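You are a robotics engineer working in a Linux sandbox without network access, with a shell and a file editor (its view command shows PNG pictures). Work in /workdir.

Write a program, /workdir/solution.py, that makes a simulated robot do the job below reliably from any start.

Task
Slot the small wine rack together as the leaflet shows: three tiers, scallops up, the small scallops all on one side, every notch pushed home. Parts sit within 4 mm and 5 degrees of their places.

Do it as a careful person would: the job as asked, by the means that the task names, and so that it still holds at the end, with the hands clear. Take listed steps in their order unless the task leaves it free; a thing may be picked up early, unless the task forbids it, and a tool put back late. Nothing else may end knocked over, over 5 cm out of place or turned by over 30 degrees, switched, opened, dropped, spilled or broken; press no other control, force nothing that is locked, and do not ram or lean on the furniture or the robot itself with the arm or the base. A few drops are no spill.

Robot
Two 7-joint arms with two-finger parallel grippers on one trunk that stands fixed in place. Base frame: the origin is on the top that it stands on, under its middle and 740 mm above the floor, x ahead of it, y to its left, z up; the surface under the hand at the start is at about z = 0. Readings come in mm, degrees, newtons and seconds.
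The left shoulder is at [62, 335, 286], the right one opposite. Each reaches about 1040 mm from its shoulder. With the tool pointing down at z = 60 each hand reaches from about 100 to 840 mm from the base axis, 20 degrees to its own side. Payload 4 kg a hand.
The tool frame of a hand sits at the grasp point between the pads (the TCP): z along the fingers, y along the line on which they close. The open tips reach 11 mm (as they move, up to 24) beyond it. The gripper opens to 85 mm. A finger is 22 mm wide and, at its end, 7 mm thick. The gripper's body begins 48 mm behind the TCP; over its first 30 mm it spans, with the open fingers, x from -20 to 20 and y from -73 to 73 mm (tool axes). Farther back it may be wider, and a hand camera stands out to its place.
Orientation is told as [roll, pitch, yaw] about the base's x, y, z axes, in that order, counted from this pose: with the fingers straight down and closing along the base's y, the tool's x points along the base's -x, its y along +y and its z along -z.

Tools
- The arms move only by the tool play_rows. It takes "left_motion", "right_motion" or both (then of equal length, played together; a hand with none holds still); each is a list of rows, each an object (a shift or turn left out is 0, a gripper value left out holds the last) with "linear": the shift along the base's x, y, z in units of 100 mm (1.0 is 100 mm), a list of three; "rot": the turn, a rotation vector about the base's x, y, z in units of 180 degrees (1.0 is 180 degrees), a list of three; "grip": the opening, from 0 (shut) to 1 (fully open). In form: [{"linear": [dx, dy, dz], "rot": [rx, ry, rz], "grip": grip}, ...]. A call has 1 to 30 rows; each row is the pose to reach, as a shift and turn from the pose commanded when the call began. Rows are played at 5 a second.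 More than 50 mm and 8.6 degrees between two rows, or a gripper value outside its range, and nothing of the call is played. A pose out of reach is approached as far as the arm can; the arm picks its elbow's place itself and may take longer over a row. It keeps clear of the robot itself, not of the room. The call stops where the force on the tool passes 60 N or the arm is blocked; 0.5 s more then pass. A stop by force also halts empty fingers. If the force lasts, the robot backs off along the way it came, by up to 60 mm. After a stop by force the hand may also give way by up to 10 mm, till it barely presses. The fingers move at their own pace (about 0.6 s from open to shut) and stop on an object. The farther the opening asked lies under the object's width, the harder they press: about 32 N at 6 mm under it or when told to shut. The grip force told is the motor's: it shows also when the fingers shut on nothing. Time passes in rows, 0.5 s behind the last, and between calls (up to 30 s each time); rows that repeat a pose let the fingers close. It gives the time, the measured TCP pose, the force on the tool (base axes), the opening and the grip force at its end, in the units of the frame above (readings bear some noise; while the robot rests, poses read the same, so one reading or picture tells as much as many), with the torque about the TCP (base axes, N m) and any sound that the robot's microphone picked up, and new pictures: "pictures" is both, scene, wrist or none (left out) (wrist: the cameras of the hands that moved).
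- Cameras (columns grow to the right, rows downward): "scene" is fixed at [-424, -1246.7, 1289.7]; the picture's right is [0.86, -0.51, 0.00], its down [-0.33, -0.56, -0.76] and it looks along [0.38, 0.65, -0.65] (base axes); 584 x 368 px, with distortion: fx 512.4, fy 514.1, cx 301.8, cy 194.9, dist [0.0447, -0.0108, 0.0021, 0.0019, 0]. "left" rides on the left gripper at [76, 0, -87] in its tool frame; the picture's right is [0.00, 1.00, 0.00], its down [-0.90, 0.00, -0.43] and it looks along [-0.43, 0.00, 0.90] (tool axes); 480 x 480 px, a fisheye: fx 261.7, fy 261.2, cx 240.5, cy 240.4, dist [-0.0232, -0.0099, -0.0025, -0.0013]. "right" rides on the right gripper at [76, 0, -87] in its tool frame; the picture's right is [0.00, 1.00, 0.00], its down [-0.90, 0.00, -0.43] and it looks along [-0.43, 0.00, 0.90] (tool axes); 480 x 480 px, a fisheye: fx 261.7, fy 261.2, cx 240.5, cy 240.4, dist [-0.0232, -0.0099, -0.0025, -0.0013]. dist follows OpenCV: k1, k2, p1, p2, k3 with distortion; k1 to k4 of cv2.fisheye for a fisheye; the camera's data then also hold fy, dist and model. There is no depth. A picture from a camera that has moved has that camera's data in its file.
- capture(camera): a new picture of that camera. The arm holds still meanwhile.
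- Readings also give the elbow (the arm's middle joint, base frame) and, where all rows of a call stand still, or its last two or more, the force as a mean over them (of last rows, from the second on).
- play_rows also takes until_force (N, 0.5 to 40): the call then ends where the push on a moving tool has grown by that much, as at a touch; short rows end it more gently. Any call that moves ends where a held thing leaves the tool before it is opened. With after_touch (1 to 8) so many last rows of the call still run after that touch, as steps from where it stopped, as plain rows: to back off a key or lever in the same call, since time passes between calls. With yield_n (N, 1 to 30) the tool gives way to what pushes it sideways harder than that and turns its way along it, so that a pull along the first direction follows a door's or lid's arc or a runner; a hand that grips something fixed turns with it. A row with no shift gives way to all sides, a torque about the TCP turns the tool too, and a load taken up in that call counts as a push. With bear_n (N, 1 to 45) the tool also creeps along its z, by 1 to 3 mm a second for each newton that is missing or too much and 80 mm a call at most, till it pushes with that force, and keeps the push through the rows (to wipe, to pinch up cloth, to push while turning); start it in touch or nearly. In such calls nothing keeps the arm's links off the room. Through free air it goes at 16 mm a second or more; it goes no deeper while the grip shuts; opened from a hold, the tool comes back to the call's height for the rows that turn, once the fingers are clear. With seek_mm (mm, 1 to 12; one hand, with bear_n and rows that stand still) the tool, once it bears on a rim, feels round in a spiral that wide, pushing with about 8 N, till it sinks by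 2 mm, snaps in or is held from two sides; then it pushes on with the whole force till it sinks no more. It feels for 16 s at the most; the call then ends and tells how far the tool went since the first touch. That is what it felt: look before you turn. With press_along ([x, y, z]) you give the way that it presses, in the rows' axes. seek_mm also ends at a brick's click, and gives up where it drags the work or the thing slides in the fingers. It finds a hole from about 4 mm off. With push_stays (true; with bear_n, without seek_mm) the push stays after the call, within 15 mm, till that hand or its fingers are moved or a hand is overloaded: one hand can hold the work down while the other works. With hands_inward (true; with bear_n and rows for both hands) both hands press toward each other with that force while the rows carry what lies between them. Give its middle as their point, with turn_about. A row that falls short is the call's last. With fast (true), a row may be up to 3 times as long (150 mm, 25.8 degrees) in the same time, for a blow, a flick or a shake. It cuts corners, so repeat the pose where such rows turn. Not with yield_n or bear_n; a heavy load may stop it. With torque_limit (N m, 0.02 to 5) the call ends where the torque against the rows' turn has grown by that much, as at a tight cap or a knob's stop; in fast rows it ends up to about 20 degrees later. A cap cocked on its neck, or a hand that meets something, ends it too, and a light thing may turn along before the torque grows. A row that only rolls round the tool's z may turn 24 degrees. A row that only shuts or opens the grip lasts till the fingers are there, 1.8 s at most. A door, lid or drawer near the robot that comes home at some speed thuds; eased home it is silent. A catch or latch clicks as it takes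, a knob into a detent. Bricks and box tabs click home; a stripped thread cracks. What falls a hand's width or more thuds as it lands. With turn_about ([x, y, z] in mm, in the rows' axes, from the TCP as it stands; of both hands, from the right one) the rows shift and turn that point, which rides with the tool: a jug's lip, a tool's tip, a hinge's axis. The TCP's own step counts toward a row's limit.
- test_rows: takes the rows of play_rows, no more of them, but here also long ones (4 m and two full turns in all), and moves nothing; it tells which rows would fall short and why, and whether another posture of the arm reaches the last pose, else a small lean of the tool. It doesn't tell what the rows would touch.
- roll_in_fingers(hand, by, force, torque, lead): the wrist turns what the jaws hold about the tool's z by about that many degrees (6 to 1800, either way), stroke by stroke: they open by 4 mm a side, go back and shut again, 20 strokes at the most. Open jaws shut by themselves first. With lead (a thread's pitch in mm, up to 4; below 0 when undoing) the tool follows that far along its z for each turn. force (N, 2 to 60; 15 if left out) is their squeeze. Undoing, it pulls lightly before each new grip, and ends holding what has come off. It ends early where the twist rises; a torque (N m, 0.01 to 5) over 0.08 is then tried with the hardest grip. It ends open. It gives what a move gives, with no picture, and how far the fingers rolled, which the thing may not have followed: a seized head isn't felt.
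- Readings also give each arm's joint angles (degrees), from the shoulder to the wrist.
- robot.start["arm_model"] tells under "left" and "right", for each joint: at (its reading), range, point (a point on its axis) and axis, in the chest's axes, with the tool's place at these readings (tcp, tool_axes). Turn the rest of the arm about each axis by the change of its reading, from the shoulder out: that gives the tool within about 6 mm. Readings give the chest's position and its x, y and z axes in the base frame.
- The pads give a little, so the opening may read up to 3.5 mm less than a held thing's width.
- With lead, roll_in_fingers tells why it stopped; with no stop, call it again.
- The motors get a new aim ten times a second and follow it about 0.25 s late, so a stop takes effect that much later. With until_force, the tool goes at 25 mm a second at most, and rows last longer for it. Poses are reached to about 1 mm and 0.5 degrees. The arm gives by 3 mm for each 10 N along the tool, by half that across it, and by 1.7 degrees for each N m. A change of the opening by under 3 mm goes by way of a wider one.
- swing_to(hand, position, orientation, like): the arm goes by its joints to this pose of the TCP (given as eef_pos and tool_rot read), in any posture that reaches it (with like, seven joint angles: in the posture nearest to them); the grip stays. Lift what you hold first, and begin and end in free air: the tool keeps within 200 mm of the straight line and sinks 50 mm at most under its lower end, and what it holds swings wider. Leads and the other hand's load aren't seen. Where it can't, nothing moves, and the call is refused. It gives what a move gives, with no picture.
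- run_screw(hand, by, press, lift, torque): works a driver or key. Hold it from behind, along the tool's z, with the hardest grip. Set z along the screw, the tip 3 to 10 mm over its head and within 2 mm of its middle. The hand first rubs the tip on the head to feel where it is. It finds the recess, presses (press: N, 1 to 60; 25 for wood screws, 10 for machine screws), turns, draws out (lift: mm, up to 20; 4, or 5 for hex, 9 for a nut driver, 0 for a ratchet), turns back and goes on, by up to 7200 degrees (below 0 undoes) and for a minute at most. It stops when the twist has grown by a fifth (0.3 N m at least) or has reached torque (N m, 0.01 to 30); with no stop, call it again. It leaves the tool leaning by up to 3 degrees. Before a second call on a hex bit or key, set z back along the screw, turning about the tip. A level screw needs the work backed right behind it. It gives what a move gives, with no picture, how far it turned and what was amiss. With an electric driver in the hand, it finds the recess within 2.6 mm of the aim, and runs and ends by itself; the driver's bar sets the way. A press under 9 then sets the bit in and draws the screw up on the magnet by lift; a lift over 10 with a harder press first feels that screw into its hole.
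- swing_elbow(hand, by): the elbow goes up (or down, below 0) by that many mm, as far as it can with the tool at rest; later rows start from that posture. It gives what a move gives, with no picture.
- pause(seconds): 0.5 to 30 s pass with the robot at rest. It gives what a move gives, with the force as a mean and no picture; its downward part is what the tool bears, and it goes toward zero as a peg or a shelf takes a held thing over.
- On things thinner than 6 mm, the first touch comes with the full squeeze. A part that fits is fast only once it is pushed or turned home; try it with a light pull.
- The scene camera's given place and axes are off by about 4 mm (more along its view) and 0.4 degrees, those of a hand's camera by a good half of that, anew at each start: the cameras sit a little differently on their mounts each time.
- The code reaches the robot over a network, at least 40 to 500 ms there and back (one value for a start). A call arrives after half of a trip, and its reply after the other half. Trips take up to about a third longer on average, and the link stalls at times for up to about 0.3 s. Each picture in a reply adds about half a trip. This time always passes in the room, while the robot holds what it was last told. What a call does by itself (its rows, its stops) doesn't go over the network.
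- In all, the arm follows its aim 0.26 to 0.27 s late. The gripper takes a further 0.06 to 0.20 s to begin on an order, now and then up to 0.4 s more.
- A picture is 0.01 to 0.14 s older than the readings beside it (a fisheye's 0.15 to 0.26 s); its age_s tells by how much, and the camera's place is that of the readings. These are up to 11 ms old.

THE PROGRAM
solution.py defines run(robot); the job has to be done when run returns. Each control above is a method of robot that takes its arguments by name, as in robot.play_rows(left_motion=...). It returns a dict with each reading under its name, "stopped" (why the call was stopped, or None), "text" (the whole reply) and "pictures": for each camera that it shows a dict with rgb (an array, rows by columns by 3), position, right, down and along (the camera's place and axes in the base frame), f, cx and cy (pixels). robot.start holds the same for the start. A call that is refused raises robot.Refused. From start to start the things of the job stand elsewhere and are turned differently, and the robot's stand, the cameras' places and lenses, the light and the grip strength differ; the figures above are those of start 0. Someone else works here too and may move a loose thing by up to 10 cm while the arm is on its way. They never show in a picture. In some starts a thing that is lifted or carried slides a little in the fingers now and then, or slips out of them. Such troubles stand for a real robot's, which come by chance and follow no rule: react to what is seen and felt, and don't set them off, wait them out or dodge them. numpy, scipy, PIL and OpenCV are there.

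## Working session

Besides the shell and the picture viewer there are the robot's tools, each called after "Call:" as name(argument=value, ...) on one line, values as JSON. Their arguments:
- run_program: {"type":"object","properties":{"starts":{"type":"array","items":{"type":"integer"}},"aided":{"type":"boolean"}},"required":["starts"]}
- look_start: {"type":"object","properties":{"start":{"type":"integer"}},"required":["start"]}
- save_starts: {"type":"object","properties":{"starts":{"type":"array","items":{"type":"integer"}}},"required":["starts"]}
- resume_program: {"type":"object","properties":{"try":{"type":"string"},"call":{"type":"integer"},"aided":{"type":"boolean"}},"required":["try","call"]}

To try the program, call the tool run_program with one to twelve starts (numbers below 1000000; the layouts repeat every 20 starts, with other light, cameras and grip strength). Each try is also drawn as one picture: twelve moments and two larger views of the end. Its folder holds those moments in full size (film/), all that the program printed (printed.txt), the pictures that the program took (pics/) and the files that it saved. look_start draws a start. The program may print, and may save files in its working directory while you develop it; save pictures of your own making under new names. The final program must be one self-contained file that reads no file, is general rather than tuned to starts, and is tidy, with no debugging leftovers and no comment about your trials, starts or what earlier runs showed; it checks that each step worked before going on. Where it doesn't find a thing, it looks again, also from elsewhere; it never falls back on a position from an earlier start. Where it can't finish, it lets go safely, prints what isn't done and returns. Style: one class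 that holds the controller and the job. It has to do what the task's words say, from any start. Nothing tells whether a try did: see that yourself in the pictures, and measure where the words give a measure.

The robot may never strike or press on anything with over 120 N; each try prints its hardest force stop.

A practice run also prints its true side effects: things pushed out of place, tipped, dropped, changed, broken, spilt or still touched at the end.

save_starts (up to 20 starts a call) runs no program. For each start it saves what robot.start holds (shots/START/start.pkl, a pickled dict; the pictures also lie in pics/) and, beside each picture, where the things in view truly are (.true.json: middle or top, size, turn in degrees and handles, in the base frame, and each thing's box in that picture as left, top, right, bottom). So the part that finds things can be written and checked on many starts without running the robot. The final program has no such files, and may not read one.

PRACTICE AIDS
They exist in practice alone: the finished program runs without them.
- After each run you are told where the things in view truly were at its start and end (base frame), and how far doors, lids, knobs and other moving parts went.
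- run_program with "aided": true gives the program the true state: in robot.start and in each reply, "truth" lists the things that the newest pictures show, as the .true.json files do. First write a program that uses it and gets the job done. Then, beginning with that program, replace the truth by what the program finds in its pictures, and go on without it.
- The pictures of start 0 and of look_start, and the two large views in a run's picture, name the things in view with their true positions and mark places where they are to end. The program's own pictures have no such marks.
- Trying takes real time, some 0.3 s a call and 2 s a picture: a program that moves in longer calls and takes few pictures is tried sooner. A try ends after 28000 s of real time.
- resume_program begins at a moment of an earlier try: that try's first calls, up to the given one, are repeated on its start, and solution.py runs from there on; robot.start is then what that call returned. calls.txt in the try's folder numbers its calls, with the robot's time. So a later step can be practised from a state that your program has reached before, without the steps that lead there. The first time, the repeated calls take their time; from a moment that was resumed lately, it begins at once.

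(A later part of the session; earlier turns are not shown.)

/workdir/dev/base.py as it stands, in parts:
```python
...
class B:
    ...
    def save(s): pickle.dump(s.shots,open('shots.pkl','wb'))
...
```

View /workdir/view/ends036.png

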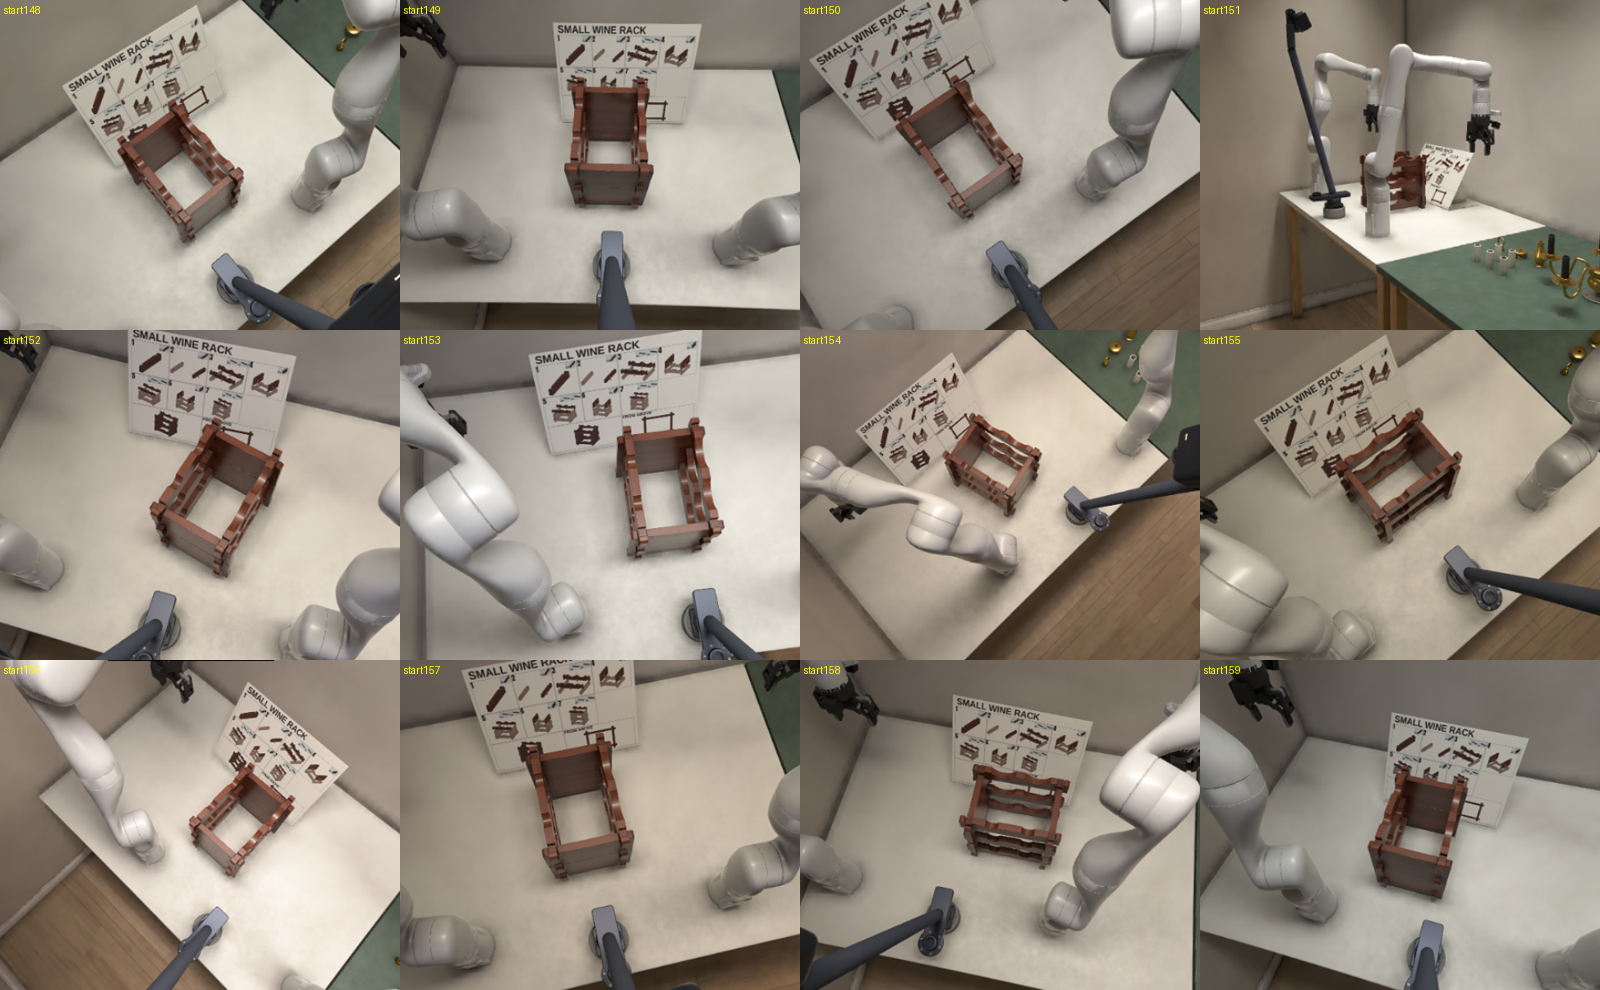

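Call:
run_program(starts=[160,161,162,163,164,165,166,167,168,169,170,171])

```text
start 160: the program ran to its end; ended at 493 s after 225 calls; force stops 0; side effects: none; picture: runs/037_start160/film.png
truly, at the start (base frame, mm): low foot middle [270.0, 131.0, 17.0], turned -26.0 degrees; low foot middle [162.0, -197.0, 17.0], turned 14.0 degrees; neck rail middle [234.0, -40.0, 22.0], turned 29.0 degrees; bottle rail middle [383.0, 451.0, 22.0], turned 10.0 degrees; tall side middle [368.0, -307.0, 51.0], turned -1.0 degrees; tall side middle [342.0, -346.0, 51.0], turned 1.0 degrees; neck rail middle [265.0, 225.0, 22.0], turned 175.0 degrees; bottle rail middle [260.0, 273.0, 22.0], turned 0.0 degrees; tall side middle [325.0, -417.0, 51.0], turned -12.0 degrees; tall side middle [237.0, -515.0, 51.0], turned -1.0 degrees; neck rail middle [382.0, 326.0, 22.0], turned -2.0 degrees; bottle rail middle [371.0, 374.0, 22.0], turned 4.0 degrees; leaflet middle [527.0, 19.0, 133.0], turned -87.0 degrees
truly, at the end (base frame, mm): low foot middle [303.0, 61.0, 17.0], turned 0.0 degrees; low foot middle [303.0, -163.0, 17.0], turned 0.0 degrees; neck rail middle [225.0, -50.0, 34.0], turned 90.0 degrees; bottle rail middle [383.0, -50.0, 238.0], turned -90.0 degrees; tall side middle [304.0, -162.0, 187.0], turned 0.0 degrees; tall side middle [304.0, 62.0, 187.0], turned 0.0 degrees; neck rail middle [226.0, -51.0, 136.0], turned -90.0 degrees; bottle rail middle [381.0, -50.0, 34.0], turned -90.0 degrees; tall side middle [304.0, 62.0, 85.0], turned 0.0 degrees; tall side middle [303.0, -162.0, 85.0], turned 0.0 degrees; neck rail middle [226.0, -50.0, 238.0], turned -90.0 degrees; bottle rail middle [382.0, -50.0, 136.0], turned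 -90.0 degrees; hanging loop middle [310.0, -770.0, 27.0], turned -90.0 degrees
The rack is complete.

start 161: the program ran to its end; ended at 486 s after 239 calls; force stops 0; side effects: none; picture: runs/037_start161/film.png
truly, at the start (base frame, mm): low foot middle [358.0, 195.0, 17.0], turned -7.0 degrees; low foot middle [330.0, 29.0, 17.0], turned 30.0 degrees; neck rail middle [329.0, 274.0, 22.0], turned -11.0 degrees; bottle rail middle [320.0, 335.0, 22.0], turned 0.0 degrees; tall side middle [275.0, -163.0, 51.0], turned 1.0 degrees; tall side middle [302.0, -215.0, 51.0], turned 4.0 degrees; neck rail middle [248.0, 387.0, 22.0], turned -4.0 degrees; bottle rail middle [303.0, 432.0, 22.0], turned 0.0 degrees; tall side middle [353.0, -265.0, 51.0], turned -3.0 degrees; tall side middle [407.0, -372.0, 51.0], turned -2.0 degrees; neck rail middle [390.0, 490.0, 22.0], turned 6.0 degrees; bottle rail middle [380.0, 604.0, 22.0], turned -176.0 degrees; leaflet middle [589.0, 162.0, 133.0], turned -87.0 degrees
truly, at the end (base frame, mm): low foot middle [421.0, 60.0, 17.0], turned -90.0 degrees; low foot middle [197.0, 59.0, 17.0], turned 90.0 degrees; neck rail middle [309.0, 137.0, 34.0], turned 0.0 degrees; bottle rail middle [309.0, -19.0, 34.0], turned 0.0 degrees; tall side middle [421.0, 59.0, 85.0], turned 90.0 degrees; tall side middle [197.0, 58.0, 85.0], turned 90.0 degrees; neck rail middle [309.0, 136.0, 136.0], turned 0.0 degrees; bottle rail middle [309.0, -20.0, 136.0], turned 0.0 degrees; tall side middle [197.0, 58.0, 187.0], turned 90.0 degrees; tall side middle [421.0, 59.0, 187.0], turned 90.0 degrees; neck rail middle [308.0, 136.0, 238.0], turned 0.0 degrees; bottle rail middle [310.0, -20.0, 238.0],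 turned -180.0 degrees; hanging loop middle [360.0, -620.0, 27.0], turned -90.0 degrees; brass crown middle [380.0, -700.0, 12.0], turned -90.0 degrees; candle sleeve middle [288.0, -687.0, 29.0], turned -90.0 degrees; candle sleeve middle [222.0, -654.0, 29.0], turned -90.0 degrees
The rack is complete.

start 162: the program ran to its end; ended at 452 s after 216 calls; force stops 0; side effects: none; picture: runs/037_start162/film.png
truly, at the start (base frame, mm): low foot middle [280.0, -20.0, 17.0], turned 140.0 degrees; low foot middle [284.0, -167.0, 17.0], turned -19.0 degrees; neck rail middle [239.0, 122.0, 22.0], turned -8.0 degrees; bottle rail middle [352.0, 183.0, 22.0], turned 0.0 degrees; tall side middle [343.0, -283.0, 51.0], turned 13.0 degrees; tall side middle [292.0, -364.0, 51.0], turned -4.0 degrees; neck rail middle [315.0, 241.0, 22.0], turned 1.0 degrees; bottle rail middle [326.0, 282.0, 22.0], turned 0.0 degrees; tall side middle [258.0, -417.0, 51.0], turned -3.0 degrees; tall side middle [382.0, -498.0, 51.0], turned -10.0 degrees; neck rail middle [321.0, 340.0, 22.0], turned 9.0 degrees; bottle rail middle [424.0, 415.0, 22.0], turned 0.0 degrees; leaflet middle [580.0, -111.0, 133.0], turned -95.0 degrees
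truly, at the end (base frame, mm): low foot middle [421.0, -61.0, 17.0], turned 90.0 degrees; low foot middle [197.0, -61.0, 17.0], turned -90.0 degrees; neck rail middle [309.0, 17.0, 34.0], turned 0.0 degrees; bottle rail middle [310.0, -139.0, 34.0], turned 0.0 degrees; tall side middle [198.0, -61.0, 85.0], turned 90.0 degrees; tall side middle [422.0, -61.0, 85.0], turned 90.0 degrees; neck rail middle [309.0, 17.0, 238.0], turned 0.0 degrees; bottle rail middle [311.0, -140.0, 238.0], turned 0.0 degrees; tall side middle [422.0, -61.0, 187.0], turned -90.0 degrees; tall side middle [198.0, -62.0, 187.0], turned 90.0 degrees; neck rail middle [310.0, 17.0, 136.0], turned 0.0 degrees; bottle rail middle [311.0, -139.0, 136.0], turned 0.0 degrees; hanging loop middle [360.0, -770.0, 27.0], turned -90.0 degrees
The rack is complete.

start 163: the program ran to its end; ended at 465 s after 220 calls; force stops 0; side effects: none; picture: runs/037_start163/film.png
truly, at the start (base frame, mm): low foot middle [306.0, 240.0, 17.0], turned -165.0 degrees; low foot middle [281.0, 56.0, 17.0], turned 18.0 degrees; neck rail middle [357.0, 611.0, 22.0], turned -5.0 degrees; bottle rail middle [320.0, 335.0, 22.0], turned 0.0 degrees; tall side middle [227.0, -113.0, 51.0], turned 2.0 degrees; tall side middle [375.0, -173.0, 51.0], turned -5.0 degrees; neck rail middle [298.0, 383.0, 22.0], turned 5.0 degrees; bottle rail middle [330.0, 433.0, 22.0], turned 2.0 degrees; tall side middle [304.0, -261.0, 51.0], turned -1.0 degrees; tall side middle [430.0, -358.0, 51.0], turned -15.0 degrees; neck rail middle [336.0, 485.0, 22.0], turned -5.0 degrees; bottle rail middle [378.0, 549.0, 22.0], turned 4.0 degrees; leaflet middle [619.0, 100.0, 133.0], turned -90.0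 degrees
truly, at the end (base frame, mm): low foot middle [198.0, 79.0, 17.0], turned -90.0 degrees; low foot middle [422.0, 80.0, 17.0], turned 90.0 degrees; neck rail middle [310.0, 157.0, 238.0], turned 0.0 degrees; bottle rail middle [310.0, 1.0, 34.0], turned 0.0 degrees; tall side middle [422.0, 79.0, 85.0], turned 90.0 degrees; tall side middle [198.0, 79.0, 85.0], turned -90.0 degrees; neck rail middle [310.0, 157.0, 34.0], turned 0.0 degrees; bottle rail middle [310.0, 1.0, 136.0], turned 0.0 degrees; tall side middle [422.0, 78.0, 187.0], turned -90.0 degrees; tall side middle [198.0, 78.0, 187.0], turned 90.0 degrees; neck rail middle [310.0, 157.0, 136.0], turned 0.0 degrees; bottle rail middle [310.0, 0.0, 238.0], turned 0.0 degrees; hanging loop middle [360.0, -620.0, 27.0], turned -90.0 degrees; brass crown middle [380.0, -700.0, 12.0], turned -90.0 degrees; candle sleeve middle [288.0, -687.0, 29.0], turned -90.0 degrees; candle sleeve middle [222.0, -654.0, 29.0], turned -90.0 degrees
The rack is complete.

start 164: the program ran to its end; ended at 585 s after 250 calls; force stops 0; side effects: none; picture: runs/037_start164/film.png
truly, at the start (base frame, mm): low foot middle [346.0, 60.0, 17.0], turned 177.0 degrees; low foot middle [350.0, -9.0, 17.0], turned 7.0 degrees; neck rail middle [320.0, 285.0, 22.0], turned 0.0 degrees; bottle rail middle [318.0, 330.0, 22.0], turned -2.0 degrees; tall side middle [262.0, -106.0, 51.0], turned -12.0 degrees; tall side middle [230.0, -190.0, 51.0], turned 17.0 degrees; neck rail middle [291.0, 407.0, 22.0], turned -2.0 degrees; bottle rail middle [290.0, 165.0, 22.0], turned 177.0 degrees; tall side middle [334.0, -268.0, 51.0], turned -4.0 degrees; tall side middle [245.0, -359.0, 51.0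], turned 2.0 degrees; neck rail middle [360.0, 501.0, 22.0], turned -172.0 degrees; bottle rail middle [292.0, 619.0, 22.0], turned -10.0 degrees; leaflet middle [589.0, 24.0, 133.0], turned -84.0 degrees
truly, at the end (base frame, mm): low foot middle [198.0, 99.0, 17.0], turned 90.0 degrees; low foot middle [422.0, 99.0, 17.0], turned 90.0 degrees; neck rail middle [310.0, 177.0, 34.0], turned 0.0 degrees; bottle rail middle [311.0, 21.0, 34.0], turned 0.0 degrees; tall side middle [423.0, 98.0, 85.0], turned -90.0 degrees; tall side middle [199.0, 98.0, 85.0], turned 90.0 degrees; neck rail middle [311.0, 176.0, 136.0], turned 0.0 degrees; bottle rail middle [311.0, 20.0, 136.0], turned 0.0 degrees; tall side middle [199.0, 98.0, 187.0], turned 90.0 degrees; tall side middle [423.0, 99.0, 187.0], turned -90.0 degrees; neck rail middle [311.0, 177.0, 238.0], turned -180.0 degrees; bottle rail middle [311.0, 20.0, 238.0], turned 0.0 degrees; hanging loop middle [360.0, -620.0, 27.0], turned -90.0 degrees; brass crown middle [380.0, -700.0, 12.0], turned -90.0 degrees; candle sleeve middle [288.0, -687.0, 29.0], turned -90.0 degrees; candle sleeve middle [222.0, -654.0, 29.0], turned -90.0 degrees
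A side board slipped out of the right hand.
A neck board slipped out of the left hand.
The rack is complete.

start 165: the program ran to its end; ended at 511 s after 230 calls; force stops 0; side effects: none; picture: runs/037_start165/film.png
truly, at the start (base frame, mm): low foot middle [323.0, 180.0, 17.0], turned 178.0 degrees; low foot middle [376.0, 99.0, 17.0], turned -1.0 degrees; neck rail middle [273.0, 257.0, 22.0], turned 17.0 degrees; bottle rail middle [320.0, 335.0, 22.0], turned 0.0 degrees; tall side middle [326.0, -28.0, 51.0], turned 20.0 degrees; tall side middle [277.0, -119.0, 51.0], turned -13.0 degrees; neck rail middle [298.0, 380.0, 22.0], turned -4.0 degrees; bottle rail middle [335.0, 429.0, 22.0], turned 2.0 degrees; tall side middle [272.0, -239.0, 51.0], turned 26.0 degrees; tall side middle [301.0, -368.0, 51.0], turned -28.0 degrees; neck rail middle [409.0, 473.0, 22.0], turned 1.0 degrees; bottle rail middle [285.0, 557.0, 22.0], turned -167.0 degrees; leaflet middle [601.0, 193.0, 133.0], turned -91.0 degrees
truly, at the end (base frame, mm): low foot middle [202.0, 101.0, 17.0], turned 105.0 degrees; low foot middle [417.0, 161.0, 17.0], turned -75.0 degrees; neck rail middle [289.0, 206.0, 34.0], turned 15.0 degrees; bottle rail middle [330.0, 55.0, 34.0], turned 15.0 degrees; tall side middle [418.0, 160.0, 85.0], turned 105.0 degrees; tall side middle [202.0, 101.0, 85.0], turned -75.0 degrees; neck rail middle [290.0, 206.0, 136.0], turned 15.0 degrees; bottle rail middle [331.0, 55.0, 238.0], turned 15.0 degrees; tall side middle [418.0, 159.0, 187.0], turned -75.0 degrees; tall side middle [202.0, 101.0, 187.0], turned 105.0 degrees; neck rail middle [290.0, 206.0, 238.0], turned 15.0 degrees; bottle rail middle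 [330.0, 55.0, 136.0], turned -165.0 degrees; hanging loop middle [360.0, -620.0, 27.0], turned -90.0 degrees; brass crown middle [380.0, -700.0, 12.0], turned -90.0 degrees; candle sleeve middle [288.0, -687.0, 29.0], turned -90.0 degrees; candle sleeve middle [222.0, -654.0, 29.0], turned -90.0 degrees
A foot board slipped out of the left hand.
The rack is complete.

start 166: the program ran to its end; ended at 578 s after 286 calls; force stops 0; side effects: none; picture: runs/037_start166/film.png
truly, at the start (base frame, mm): low foot middle [245.0, -138.0, 17.0], turned 176.0 degrees; low foot middle [244.0, -249.0, 17.0], turned -9.0 degrees; neck rail middle [284.0, 27.0, 22.0], turned -3.0 degrees; bottle rail middle [359.0, 74.0, 22.0], turned 1.0 degrees; tall side middle [221.0, -386.0, 51.0], turned 0.0 degrees; tall side middle [355.0, -476.0, 51.0], turned -1.0 degrees; neck rail middle [313.0, 122.0, 22.0], turned 0.0 degrees; bottle rail middle [376.0, 179.0, 22.0], turned -7.0 degrees; tall side middle [326.0, -524.0, 51.0], turned -2.0 degrees; tall side middle [292.0, -594.0, 51.0], turned 4.0 degrees; neck rail middle [334.0, 238.0, 22.0], turned 2.0 degrees; bottle rail middle [349.0, 354.0, 22.0], turned 169.0 degrees; leaflet middle [583.0, -262.0, 133.0], turned -91.0 degrees
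truly, at the end (base frame, mm): low foot middle [412.0, -141.0, 17.0], turned 90.0 degrees; low foot middle [188.0, -139.0, 17.0], turned 90.0 degrees; neck rail middle [300.0, -63.0, 34.0], turned 0.0 degrees; bottle rail middle [300.0, -219.0, 34.0], turned 0.0 degrees; tall side middle [412.0, -142.0, 85.0], turned 90.0 degrees; tall side middle [188.0, -140.0, 85.0], turned 90.0 degrees; neck rail middle [300.0, -63.0, 136.0], turned 0.0 degrees; bottle rail middle [300.0, -219.0, 136.0], turned 0.0 degrees; tall side middle [188.0, -140.0, 187.0], turned 90.0 degrees; tall side middle [412.0, -142.0, 187.0], turned 90.0 degrees; neck rail middle [300.0, -63.0, 238.0], turned -1.0 degrees; bottle rail middle [301.0, -219.0, 238.0], turned 179.0 degrees; leaflet middle [583.0, -262.0, 133.0], turned -91.0 degrees
The rack is complete.

start 167: the program ran to its end; ended at 481 s after 229 calls; force stops 0; side effects: none; picture: runs/037_start167/film.png
truly, at the start (base frame, mm): low foot middle [279.0, 3.0, 17.0], turned -172.0 degrees; low foot middle [322.0, -252.0, 17.0], turned -3.0 degrees; neck rail middle [246.0, -129.0, 22.0], turned 39.0 degrees; bottle rail middle [250.0, 140.0, 22.0], turned 2.0 degrees; tall side middle [257.0, -328.0, 51.0], turned -3.0 degrees; tall side middle [301.0, -375.0, 51.0], turned 2.0 degrees; neck rail middle [262.0, 201.0, 22.0], turned -5.0 degrees; bottle rail middle [300.0, 57.0, 22.0], turned -177.0 degrees; tall side middle [314.0, -455.0, 51.0], turned 2.0 degrees; tall side middle [272.0, -568.0, 51.0], turned 31.0 degrees; neck rail middle [314.0, 410.0, 22.0], turned 12.0 degrees; bottle rail middle [270.0, 295.0, 22.0], turned -2.0 degrees; leaflet middle [579.0, -179.0, 133.0],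 turned -92.0 degrees
truly, at the end (base frame, mm): low foot middle [423.0, -110.0, 17.0], turned -90.0 degrees; low foot middle [199.0, -111.0, 17.0], turned -90.0 degrees; neck rail middle [311.0, -33.0, 136.0], turned 0.0 degrees; bottle rail middle [312.0, -189.0, 136.0], turned 0.0 degrees; tall side middle [424.0, -110.0, 85.0], turned -90.0 degrees; tall side middle [424.0, -110.0, 187.0], turned 90.0 degrees; neck rail middle [311.0, -33.0, 34.0], turned 0.0 degrees; bottle rail middle [312.0, -189.0, 34.0], turned -180.0 degrees; tall side middle [200.0, -111.0, 85.0], turned 90.0 degrees; tall side middle [199.0, -110.0, 187.0], turned 90.0 degrees; neck rail middle [311.0, -32.0, 238.0], turned 0.0 degrees; bottle rail middle [312.0, -188.0, 238.0], turned -180.0 degrees; leaflet middle [579.0, -179.0, 133.0], turned -92.0 degrees
The rack is complete.

start 168: the program ran to its end; ended at 437 s after 222 calls; force stops 0; side effects: none; picture: runs/037_start168/film.png
truly, at the start (base frame, mm): low foot middle [259.0, -40.0, 17.0], turned 42.0 degrees; low foot middle [215.0, -164.0, 17.0], turned 14.0 degrees; neck rail middle [335.0, 115.0, 22.0], turned 13.0 degrees; bottle rail middle [320.0, 185.0, 22.0], turned 0.0 degrees; tall side middle [337.0, -248.0, 51.0], turned -4.0 degrees; tall side middle [221.0, -328.0, 51.0], turned 19.0 degrees; neck rail middle [407.0, 238.0, 22.0], turned -2.0 degrees; bottle rail middle [335.0, 289.0, 22.0], turned 1.0 degrees; tall side middle [307.0, -421.0, 51.0], turned 5.0 degrees; tall side middle [233.0, -496.0, 51.0], turned 5.0 degrees; neck rail middle [339.0, 342.0, 22.0], turned -2.0 degrees; bottle rail middle [324.0, 458.0, 22.0], turned -151.0 degrees; leaflet middle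 [572.0, -158.0, 133.0], turned -93.0 degrees
truly, at the end (base frame, mm): low foot middle [412.0, -64.0, 17.0], turned 90.0 degrees; low foot middle [188.0, -63.0, 17.0], turned 90.0 degrees; neck rail middle [300.0, 14.0, 34.0], turned 0.0 degrees; bottle rail middle [300.0, -142.0, 34.0], turned 0.0 degrees; tall side middle [188.0, -64.0, 85.0], turned -90.0 degrees; tall side middle [412.0, -65.0, 187.0], turned 90.0 degrees; neck rail middle [300.0, 14.0, 136.0], turned 0.0 degrees; bottle rail middle [300.0, -142.0, 136.0], turned 0.0 degrees; tall side middle [412.0, -64.0, 85.0], turned 90.0 degrees; tall side middle [188.0, -64.0, 187.0], turned 90.0 degrees; neck rail middle [300.0, 13.0, 238.0], turned 0.0 degrees; bottle rail middle [300.0, -143.0, 238.0], turned 180.0 degrees; hanging loop middle [360.0, -770.0, 27.0], turned -90.0 degrees; leaflet middle [572.0, -158.0, 133.0], turned -93.0 degrees
The rack is complete.

start 169: the program ran to its end; ended at 415 s after 198 calls; force stops 0; side effects: none; picture: runs/037_start169/film.png
truly, at the start (base frame, mm): low foot middle [311.0, 110.0, 17.0], turned -172.0 degrees; low foot middle [226.0, -49.0, 17.0], turned 110.0 degrees; neck rail middle [236.0, 186.0, 22.0], turned 173.0 degrees; bottle rail middle [297.0, 241.0, 22.0], turned -2.0 degrees; tall side middle [331.0, -212.0, 51.0], turned -19.0 degrees; tall side middle [291.0, -286.0, 51.0], turned 4.0 degrees; neck rail middle [412.0, 284.0, 22.0], turned -2.0 degrees; bottle rail middle [372.0, 353.0, 22.0], turned 1.0 degrees; tall side middle [272.0, -352.0, 51.0], turned 11.0 degrees; tall side middle [208.0, -459.0, 51.0], turned 24.0 degrees; neck rail middle [341.0, 419.0, 22.0], turned 1.0 degrees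; bottle rail middle [337.0, 519.0, 22.0], turned -18.0 degrees; leaflet middle [571.0, -32.0, 133.0], turned -90.0 degrees
truly, at the end (base frame, mm): low foot middle [413.0, 12.0, 17.0], turned -90.0 degrees; low foot middle [188.0, 13.0, 17.0], turned 90.0 degrees; neck rail middle [301.0, 90.0, 34.0], turned 180.0 degrees; bottle rail middle [300.0, -66.0, 34.0], turned 0.0 degrees; tall side middle [188.0, 13.0, 85.0], turned -90.0 degrees; tall side middle [413.0, 12.0, 85.0], turned 90.0 degrees; neck rail middle [301.0, 90.0, 136.0], turned 0.0 degrees; bottle rail middle [300.0, -66.0, 136.0], turned 0.0 degrees; tall side middle [413.0, 12.0, 187.0], turned 90.0 degrees; tall side middle [189.0, 13.0, 187.0], turned 90.0 degrees; neck rail middle [301.0, 90.0, 238.0], turned 0.0 degrees; bottle rail middle [301.0, -66.0, 238.0], turned 0.0 degrees; hanging loop middle [360.0, -720.0, 27.0], turned -90.0 degrees; brass crown middle [380.0, -800.0, 12.0], turned -90.0 degrees; candle sleeve middle [288.0, -787.0, 29.0], turned -90.0 degrees; candle sleeve middle [222.0, -754.0, 29.0], turned -90.0 degrees
The rack is complete.

start 170: the program ran to its end; ended at 445 s after 210 calls; force stops 0; side effects: none; picture: runs/037_start170/film.png
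truly, at the start (base frame, mm): low foot middle [383.0, -1.0, 17.0], turned 8.0 degrees; low foot middle [234.0, -169.0, 17.0], turned -31.0 degrees; neck rail middle [354.0, 88.0, 22.0], turned 0.0 degrees; bottle rail middle [265.0, 161.0, 22.0], turned -164.0 degrees; tall side middle [274.0, -361.0, 51.0], turned -2.0 degrees; tall side middle [252.0, -318.0, 51.0], turned 3.0 degrees; neck rail middle [357.0, 419.0, 22.0], turned 162.0 degrees; bottle rail middle [320.0, 235.0, 22.0], turned 0.0 degrees; tall side middle [357.0, -414.0, 51.0], turned -1.0 degrees; tall side middle [236.0, -559.0, 51.0], turned 1.0 degrees; neck rail middle [394.0, 285.0, 22.0], turned 7.0 degrees; bottle rail middle [330.0, 340.0, 22.0], turned -1.0 degrees; leaflet middle [619.0, -100.0, 133.0], turned -90.0 degrees
truly, at the end (base frame, mm): low foot middle [421.0, -82.0, 17.0], turned 89.0 degrees; low foot middle [196.0, -81.0, 17.0], turned -91.0 degrees; neck rail middle [309.0, -3.0, 34.0], turned 0.0 degrees; bottle rail middle [308.0, -159.0, 34.0], turned 179.0 degrees; tall side middle [421.0, -82.0, 85.0], turned -91.0 degrees; tall side middle [421.0, -83.0, 187.0], turned 90.0 degrees; neck rail middle [310.0, -3.0, 238.0], turned 179.0 degrees; bottle rail middle [308.0, -159.0, 136.0], turned -1.0 degrees; tall side middle [197.0, -80.0, 85.0], turned 89.0 degrees; tall side middle [197.0, -81.0, 187.0], turned 90.0 degrees; neck rail middle [309.0, -4.0, 136.0], turned -1.0 degrees; bottle rail middle [308.0, -160.0, 238.0], turned -1.0 degrees
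The rack is complete.

start 171: the program ran to its end; ended at 514 s after 260 calls; force stops 0; side effects: none; picture: runs/037_start171/film.png
truly, at the start (base frame, mm): low foot middle [318.0, 53.0, 17.0], turned 178.0 degrees; low foot middle [285.0, -168.0, 17.0], turned 15.0 degrees; neck rail middle [260.0, -42.0, 22.0], turned -19.0 degrees; bottle rail middle [324.0, 200.0, 22.0], turned -162.0 degrees; tall side middle [299.0, -247.0, 51.0], turned 5.0 degrees; tall side middle [386.0, -317.0, 51.0], turned -1.0 degrees; neck rail middle [389.0, 509.0, 22.0], turned 170.0 degrees; bottle rail middle [422.0, 318.0, 22.0], turned -170.0 degrees; tall side middle [329.0, -383.0, 51.0], turned 0.0 degrees; tall side middle [384.0, -457.0, 51.0], turned 15.0 degrees; neck rail middle [383.0, 379.0, 22.0], turned 0.0 degrees; bottle rail middle [293.0, 430.0, 22.0], turned 173.0 degrees; leaflet middle [593.0, 16.0, 133.0], turned -89.0 degrees
truly, at the end (base frame, mm): low foot middle [423.0, 2.0, 17.0], turned 89.0 degrees; low foot middle [199.0, 2.0, 17.0], turned 89.0 degrees; neck rail middle [313.0, 80.0, 34.0], turned 0.0 degrees; bottle rail middle [310.0, -76.0, 34.0], turned 180.0 degrees; tall side middle [423.0, 1.0, 85.0], turned 89.0 degrees; tall side middle [199.0, 2.0, 85.0], turned 89.0 degrees; neck rail middle [313.0, 80.0, 136.0], turned 180.0 degrees; bottle rail middle [310.0, -76.0, 136.0], turned 180.0 degrees; tall side middle [199.0, 3.0, 187.0], turned 89.0 degrees; tall side middle [423.0, 1.0, 187.0], turned 89.0 degrees; neck rail middle [313.0, 80.0, 238.0], turned -1.0 degrees; bottle rail middle [310.0, -76.0, 238.0], turned 180.0 degrees; hanging loop middle [360.0, -720.0, 27.0], turned -90.0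 degrees; brass crown middle [380.0, -800.0, 12.0], turned -90.0 degrees; candle sleeve middle [288.0, -787.0, 29.0], turned -90.0 degrees; candle sleeve middle [222.0, -754.0, 29.0], turned -90.0 degrees
The rack is complete.
```

```bash
cd /workdir; cat > dev/measure_ends.py <<'E'
import numpy as np
from scipy.optimize import least_squares
# true end poses as reported: foot foot neck bottle side side neck bottle side side neck bottle, each x y z yaw
D="""148 412 -61 17 90 188 -63 17 90 300 15 34 0 300 -141 34 0 188 -63 85 -90 413 -62 187 90 300 15 136 1 301 -141 136 0 412 -62 85 90 189 -63 187 90 300 16 238 0 301 -141 238 -180
149 412 10 17 -90 188 11 17 90 300 88 34 180 299 -68 34 0 188 10 85 -90 412 10 85 90 301 88 136 0 300 -68 136 0 412 10 187 90 188 10 187 90 301 88 238 0 299 -68 238 0
150 423 -70 17 90 199 -71 17 -90 311 7 34 0 312 -149 34 -180 424 -71 85 -90 424 -70 187 91 311 7 238 -180 312 -149 136 0 200 -71 85 91 200 -71 187 91 311 7 136 0 313 -149 238 0
151 422 0 17 90 198 -1 17 90 310 77 34 0 311 -79 34 -180 423 0 85 90 198 -1 85 90 310 77 136 -180 311 -79 136 -180 199 -2 187 90 423 -1 187 90 310 77 238 0 311 -80 238 -180
152 202 -29 17 -105 419 -86 17 75 331 18 136 -15 290 -132 34 -15 419 -86 85 75 203 -28 85 75 331 18 34 -15 291 -132 136 165 203 -29 187 75 420 -86 187 75 332 18 238 -15 291 -133 238 165
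153 198 60 17 -90 422 60 17 90 310 138 34 0 310 -18 34 180 422 59 85 90 198 60 85 -90 310 138 238 0 310 -18 136 0 197 60 187 90 422 60 187 90 310 138 136 0 309 -18 238 0
154 419 168 17 105 202 111 17 105 291 215 34 -165 330 63 136 15 419 167 85 -76 202 111 85 -76 291 214 136 15 330 64 34 -165 420 167 187 -75 203 110 187 -76 292 214 238 15 331 63 238 15
155 312 102 17 180 310 -122 17 180 233 -10 34 90 390 -11 136 90 312 102 85 0 312 102 187 0 234 -9 136 -90 389 -10 34 -90 311 -122 85 0 311 -122 187 0 234 -10 238 -90 390 -10 238 -90
156 423 151 17 90 199 150 17 90 311 229 34 0 311 73 34 0 199 150 85 90 423 150 187 -90 311 228 136 0 312 72 136 0 423 151 85 90 199 150 187 90 310 229 238 0 312 72 238 0
157 197 0 17 -90 421 1 17 90 309 80 238 0 309 -77 34 0 197 2 187 90 421 1 85 90 309 79 34 0 309 -77 238 0 197 1 85 90 421 1 187 -90 310 79 136 0 309 -77 136 0
158 311 -271 17 180 311 -47 17 180 234 -159 34 90 390 -159 34 90 312 -47 85 0 312 -271 187 0 234 -159 136 -90 390 -160 136 90 313 -47 187 0 312 -271 85 0 234 -159 238 90 391 -159 238 90
159 403 90 17 89 179 92 17 -91 293 169 34 180 291 13 238 0 180 92 85 -90 404 90 85 -91 293 169 136 0 291 13 34 0 180 92 187 90 404 90 187 90 293 169 238 0 292 13 136 0
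160 303 61 17 0 303 -163 17 0 225 -50 34 90 383 -50 238 -90 304 -162 187 0 304 62 187 0 226 -51 136 -90 381 -50 34 -90 304 62 85 0 303 -162 85 0 226 -50 238 -90 382 -50 136 -90
161 421 60 17 -90 197 59 17 90 309 137 34 0 309 -19 34 0 421 59 85 90 197 58 85 90 309 136 136 0 309 -20 136 0 197 58 187 90 421 59 187 90 308 136 238 0 310 -20 238 -180
162 421 -61 17 90 197 -61 17 -90 309 17 34 0 310 -139 34 0 198 -61 85 90 422 -61 85 90 309 17 238 0 311 -140 238 0 422 -61 187 -90 198 -62 187 90 310 17 136 0 311 -139 136 0
163 198 79 17 -90 422 80 17 90 310 157 238 0 310 1 34 0 422 79 85 90 198 79 85 -90 310 157 34 0 310 1 136 0 422 78 187 -90 198 78 187 90 310 157 136 0 310 0 238 0
164 198 99 17 90 422 99 17 90 310 177 34 0 311 21 34 0 423 98 85 -90 199 98 85 90 311 176 136 0 311 20 136 0 199 98 187 90 423 99 187 -90 311 177 238 -180 311 20 238 0
165 202 101 17 105 417 161 17 -75 289 206 34 15 330 55 34 15 418 160 85 105 202 101 85 -75 290 206 136 15 331 55 238 15 418 159 187 -75 202 101 187 105 290 206 238 15 330 55 136 -165
166 412 -141 17 90 188 -139 17 90 300 -63 34 0 300 -219 34 0 412 -142 85 90 188 -140 85 90 300 -63 136 0 300 -219 136 0 188 -140 187 90 412 -142 187 90 300 -63 238 -1 301 -219 238 179
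167 423 -110 17 -90 199 -111 17 -90 311 -33 136 0 312 -189 136 0 424 -110 85 -90 424 -110 187 90 311 -33 34 0 312 -189 34 -180 200 -111 85 90 199 -110 187 90 311 -32 238 0 312 -188 238 -180
168 412 -64 17 90 188 -63 17 90 300 14 34 0 300 -142 34 0 188 -64 85 -90 412 -65 187 90 300 14 136 0 300 -142 136 0 412 -64 85 90 188 -64 187 90 300 13 238 0 300 -143 238 180
169 413 12 17 -90 188 13 17 90 301 90 34 180 300 -66 34 0 188 13 85 -90 413 12 85 90 301 90 136 0 300 -66 136 0 413 12 187 90 189 13 187 90 301 90 238 0 301 -66 238 0
170 421 -82 17 89 196 -81 17 -91 309 -3 34 0 308 -159 34 179 421 -82 85 -91 421 -83 187 90 310 -3 238 179 308 -159 136 -1 197 -80 85 89 197 -81 187 90 309 -4 136 -1 308 -160 238 -1
171 423 2 17 89 199 2 17 89 313 80 34 0 310 -76 34 180 423 1 85 89 199 2 85 89 313 80 136 180 310 -76 136 180 199 3 187 89 423 1 187 89 313 80 238 -1 310 -76 238 180"""
K="foot foot neck bottle side side neck bottle side side neck bottle".split()
S={'foot':[(s*112,0,17) for s in (1,-1)],'side':[(s*112,0,z) for s in (1,-1) for z in (85,187)],
   'neck':[(0,78,z) for z in (34,136,238)],'bottle':[(0,-78,z) for z in (34,136,238)]}
worst=[0,0]
for l in D.splitlines():
    v=np.array(l.split(),float);n,P=int(v[0]),v[1:].reshape(12,4)
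    f=P[:2,:2];c=f.mean(0);d=f[0]-f[1];d/=np.linalg.norm(d)      # frame from the two feet alone
    if (P[2,:2]-c)@(-d[1],d[0])<0: d=-d
    yaw=np.degrees(np.arctan2(d[1],d[0]));L=np.c_[(P[:,:2]-c)@d,(P[:,:2]-c)@(-d[1],d[0]),P[:,2]]
    e,used=[],set()
    for k,p in zip(K,L):
        g=np.linalg.norm(np.array(S[k])-p,axis=1);e.append(g.min());used.add((k,g.argmin()))
    a=max(abs((P[i,3]-yaw-(90 if k in('foot','side') else 0)+90)%180-90) for i,k in enumerate(K))
    worst=np.maximum(worst,(max(e),a));print(n,len(used),'%.1f mm %.1f deg'%(max(e),a),end=' | ')
print('\nworst',worst)
E
python dev/measure_ends.py; md5sum solution.py runs/037_start171/solution.py; python - <<'E'
from PIL import Image, ImageDraw
import glob
ds=sorted(glob.glob('/workdir/runs/037_start*'))
W,H=360,297
out=Image.new('RGB',(4*W,3*H))
for i,d in enumerate(ds):
    im=Image.open(sorted(glob.glob(d+'/film/*'))[-1]).convert('RGB');w,h=im.size
    im=im.crop((int(w*.12),0,int(w*.88),h)).resize((W,H))
    ImageDraw.Draw(im).text((4,4),d[-8:],fill=(255,255,0))
    out.paste(im,((i%4)*W,(i//4)*H))
out.save('/workdir/view/ends037.png')
E
```

```text
148 12 1.4 mm 0.5 deg | 149 12 1.0 mm 0.3 deg | 150 12 1.7 mm 0.7 deg | 151 12 1.6 mm 0.3 deg | 152 12 1.7 mm 0.3 deg | 153 12 1.0 mm 0.0 deg | 154 12 1.6 mm 0.7 deg | 155 12 1.2 mm 0.5 deg | 156 12 1.0 mm 0.3 deg | 157 12 2.0 mm 0.3 deg | 158 12 2.0 mm 0.0 deg | 159 12 1.7 mm 0.5 deg | 160 12 2.2 mm 0.0 deg | 161 12 1.6 mm 0.3 deg | 162 12 2.2 mm 0.0 deg | 163 12 2.0 mm 0.3 deg | 164 12 1.4 mm 0.0 deg | 165 12 2.2 mm 0.6 deg | 166 12 2.0 mm 0.5 deg | 167 12 1.0 mm 0.3 deg | 168 12 1.5 mm 0.3 deg | 169 12 1.0 mm 0.3 deg | 170 12 1.3 mm 0.7 deg | 171 12 2.0 mm 1.0 deg | 
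worst [2.23606798 1.        ]
2e7e51e39a89ed747ac644127ab7a535  solution.py
2e7e51e39a89ed747ac644127ab7a535  runs/037_start171/solution.py
```

View /workdir/runs/037_start164/film.png

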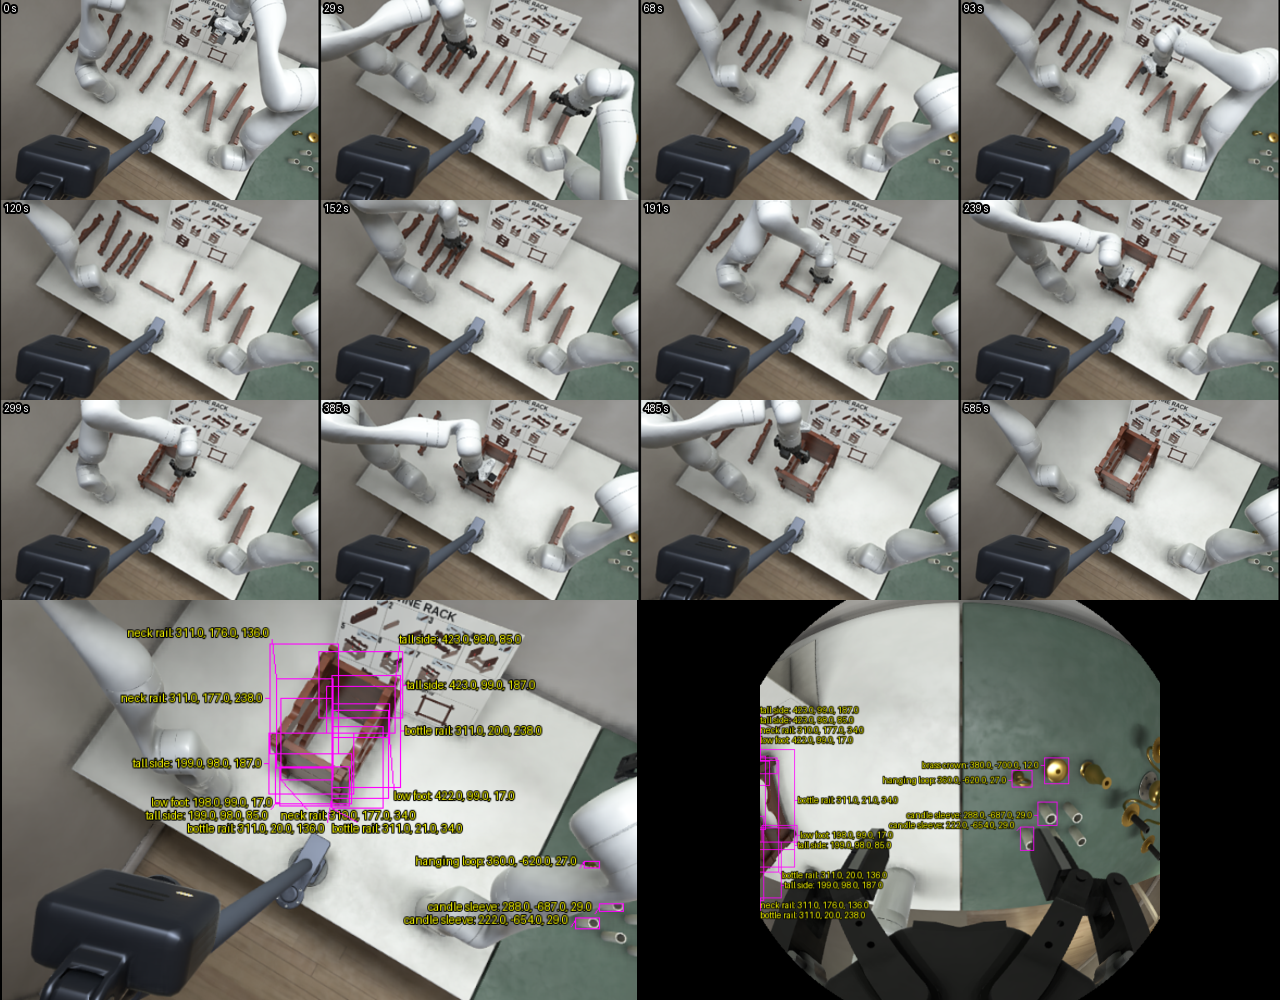

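```bash
cd /workdir && md5sum solution.py dev/sol_final1.py && python -m py_compile solution.py && echo compiled && grep -nE "open\(|pickle|np\.load|imread|imwrite|truth" solution.py | head; grep -cE "^class " solution.py; ls runs | tail -26; for d in runs/036_* runs/037_*; do echo "== $d: $(tail -n 3 $d/printed.txt | tr '\n' '|' | cut -c1-220)"; done
```

```text
2e7e51e39a89ed747ac644127ab7a535  solution.py
2e7e51e39a89ed747ac644127ab7a535  dev/sol_final1.py
compiled
1
035_start146
035_start147
036_start148
036_start149
036_start150
036_start151
036_start152
036_start153
036_start154
036_start155
036_start156
036_start157
036_start158
036_start159
037_start160
037_start161
037_start162
037_start163
037_start164
037_start165
037_start166
037_start167
037_start168
037_start169
037_start170
037_start171
== runs/036_start148: The rack is complete.|
== runs/036_start149: The rack is complete.|
== runs/036_start150: The rack is complete.|
== runs/036_start151: The rack is complete.|
== runs/036_start152: The rack is complete.|
== runs/036_start153: The rack is complete.|
== runs/036_start154: The rack is complete.|
== runs/036_start155: The rack is complete.|
== runs/036_start156: The rack is complete.|
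== runs/036_start157: The rack is complete.|
== runs/036_start158: The rack is complete.|
== runs/036_start159: The rack is complete.|
== runs/037_start160: The rack is complete.|
== runs/037_start161: The rack is complete.|
== runs/037_start162: The rack is complete.|
== runs/037_start163: The rack is complete.|
== runs/037_start164: A side board slipped out of the right hand.|A neck board slipped out of the left hand.|The rack is complete.|
== runs/037_start165: A foot board slipped out of the left hand.|The rack is complete.|
== runs/037_start166: The rack is complete.|
== runs/037_start167: The rack is complete.|
== runs/037_start168: The rack is complete.|
== runs/037_start169: The rack is complete.|
== runs/037_start170: The rack is complete.|
== runs/037_start171: The rack is complete.|
```

View /workdir/view/ends037.png

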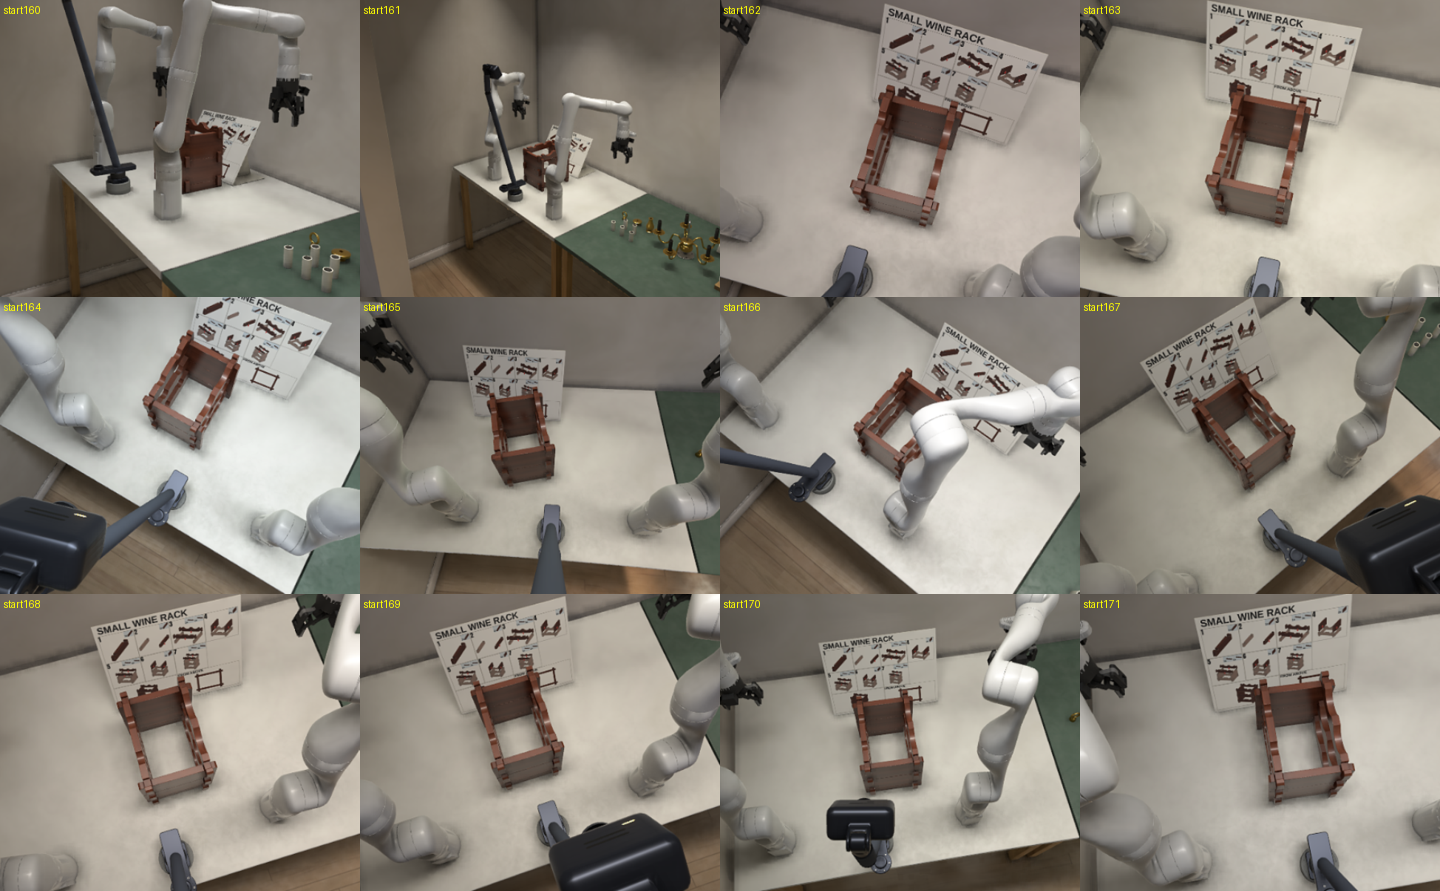

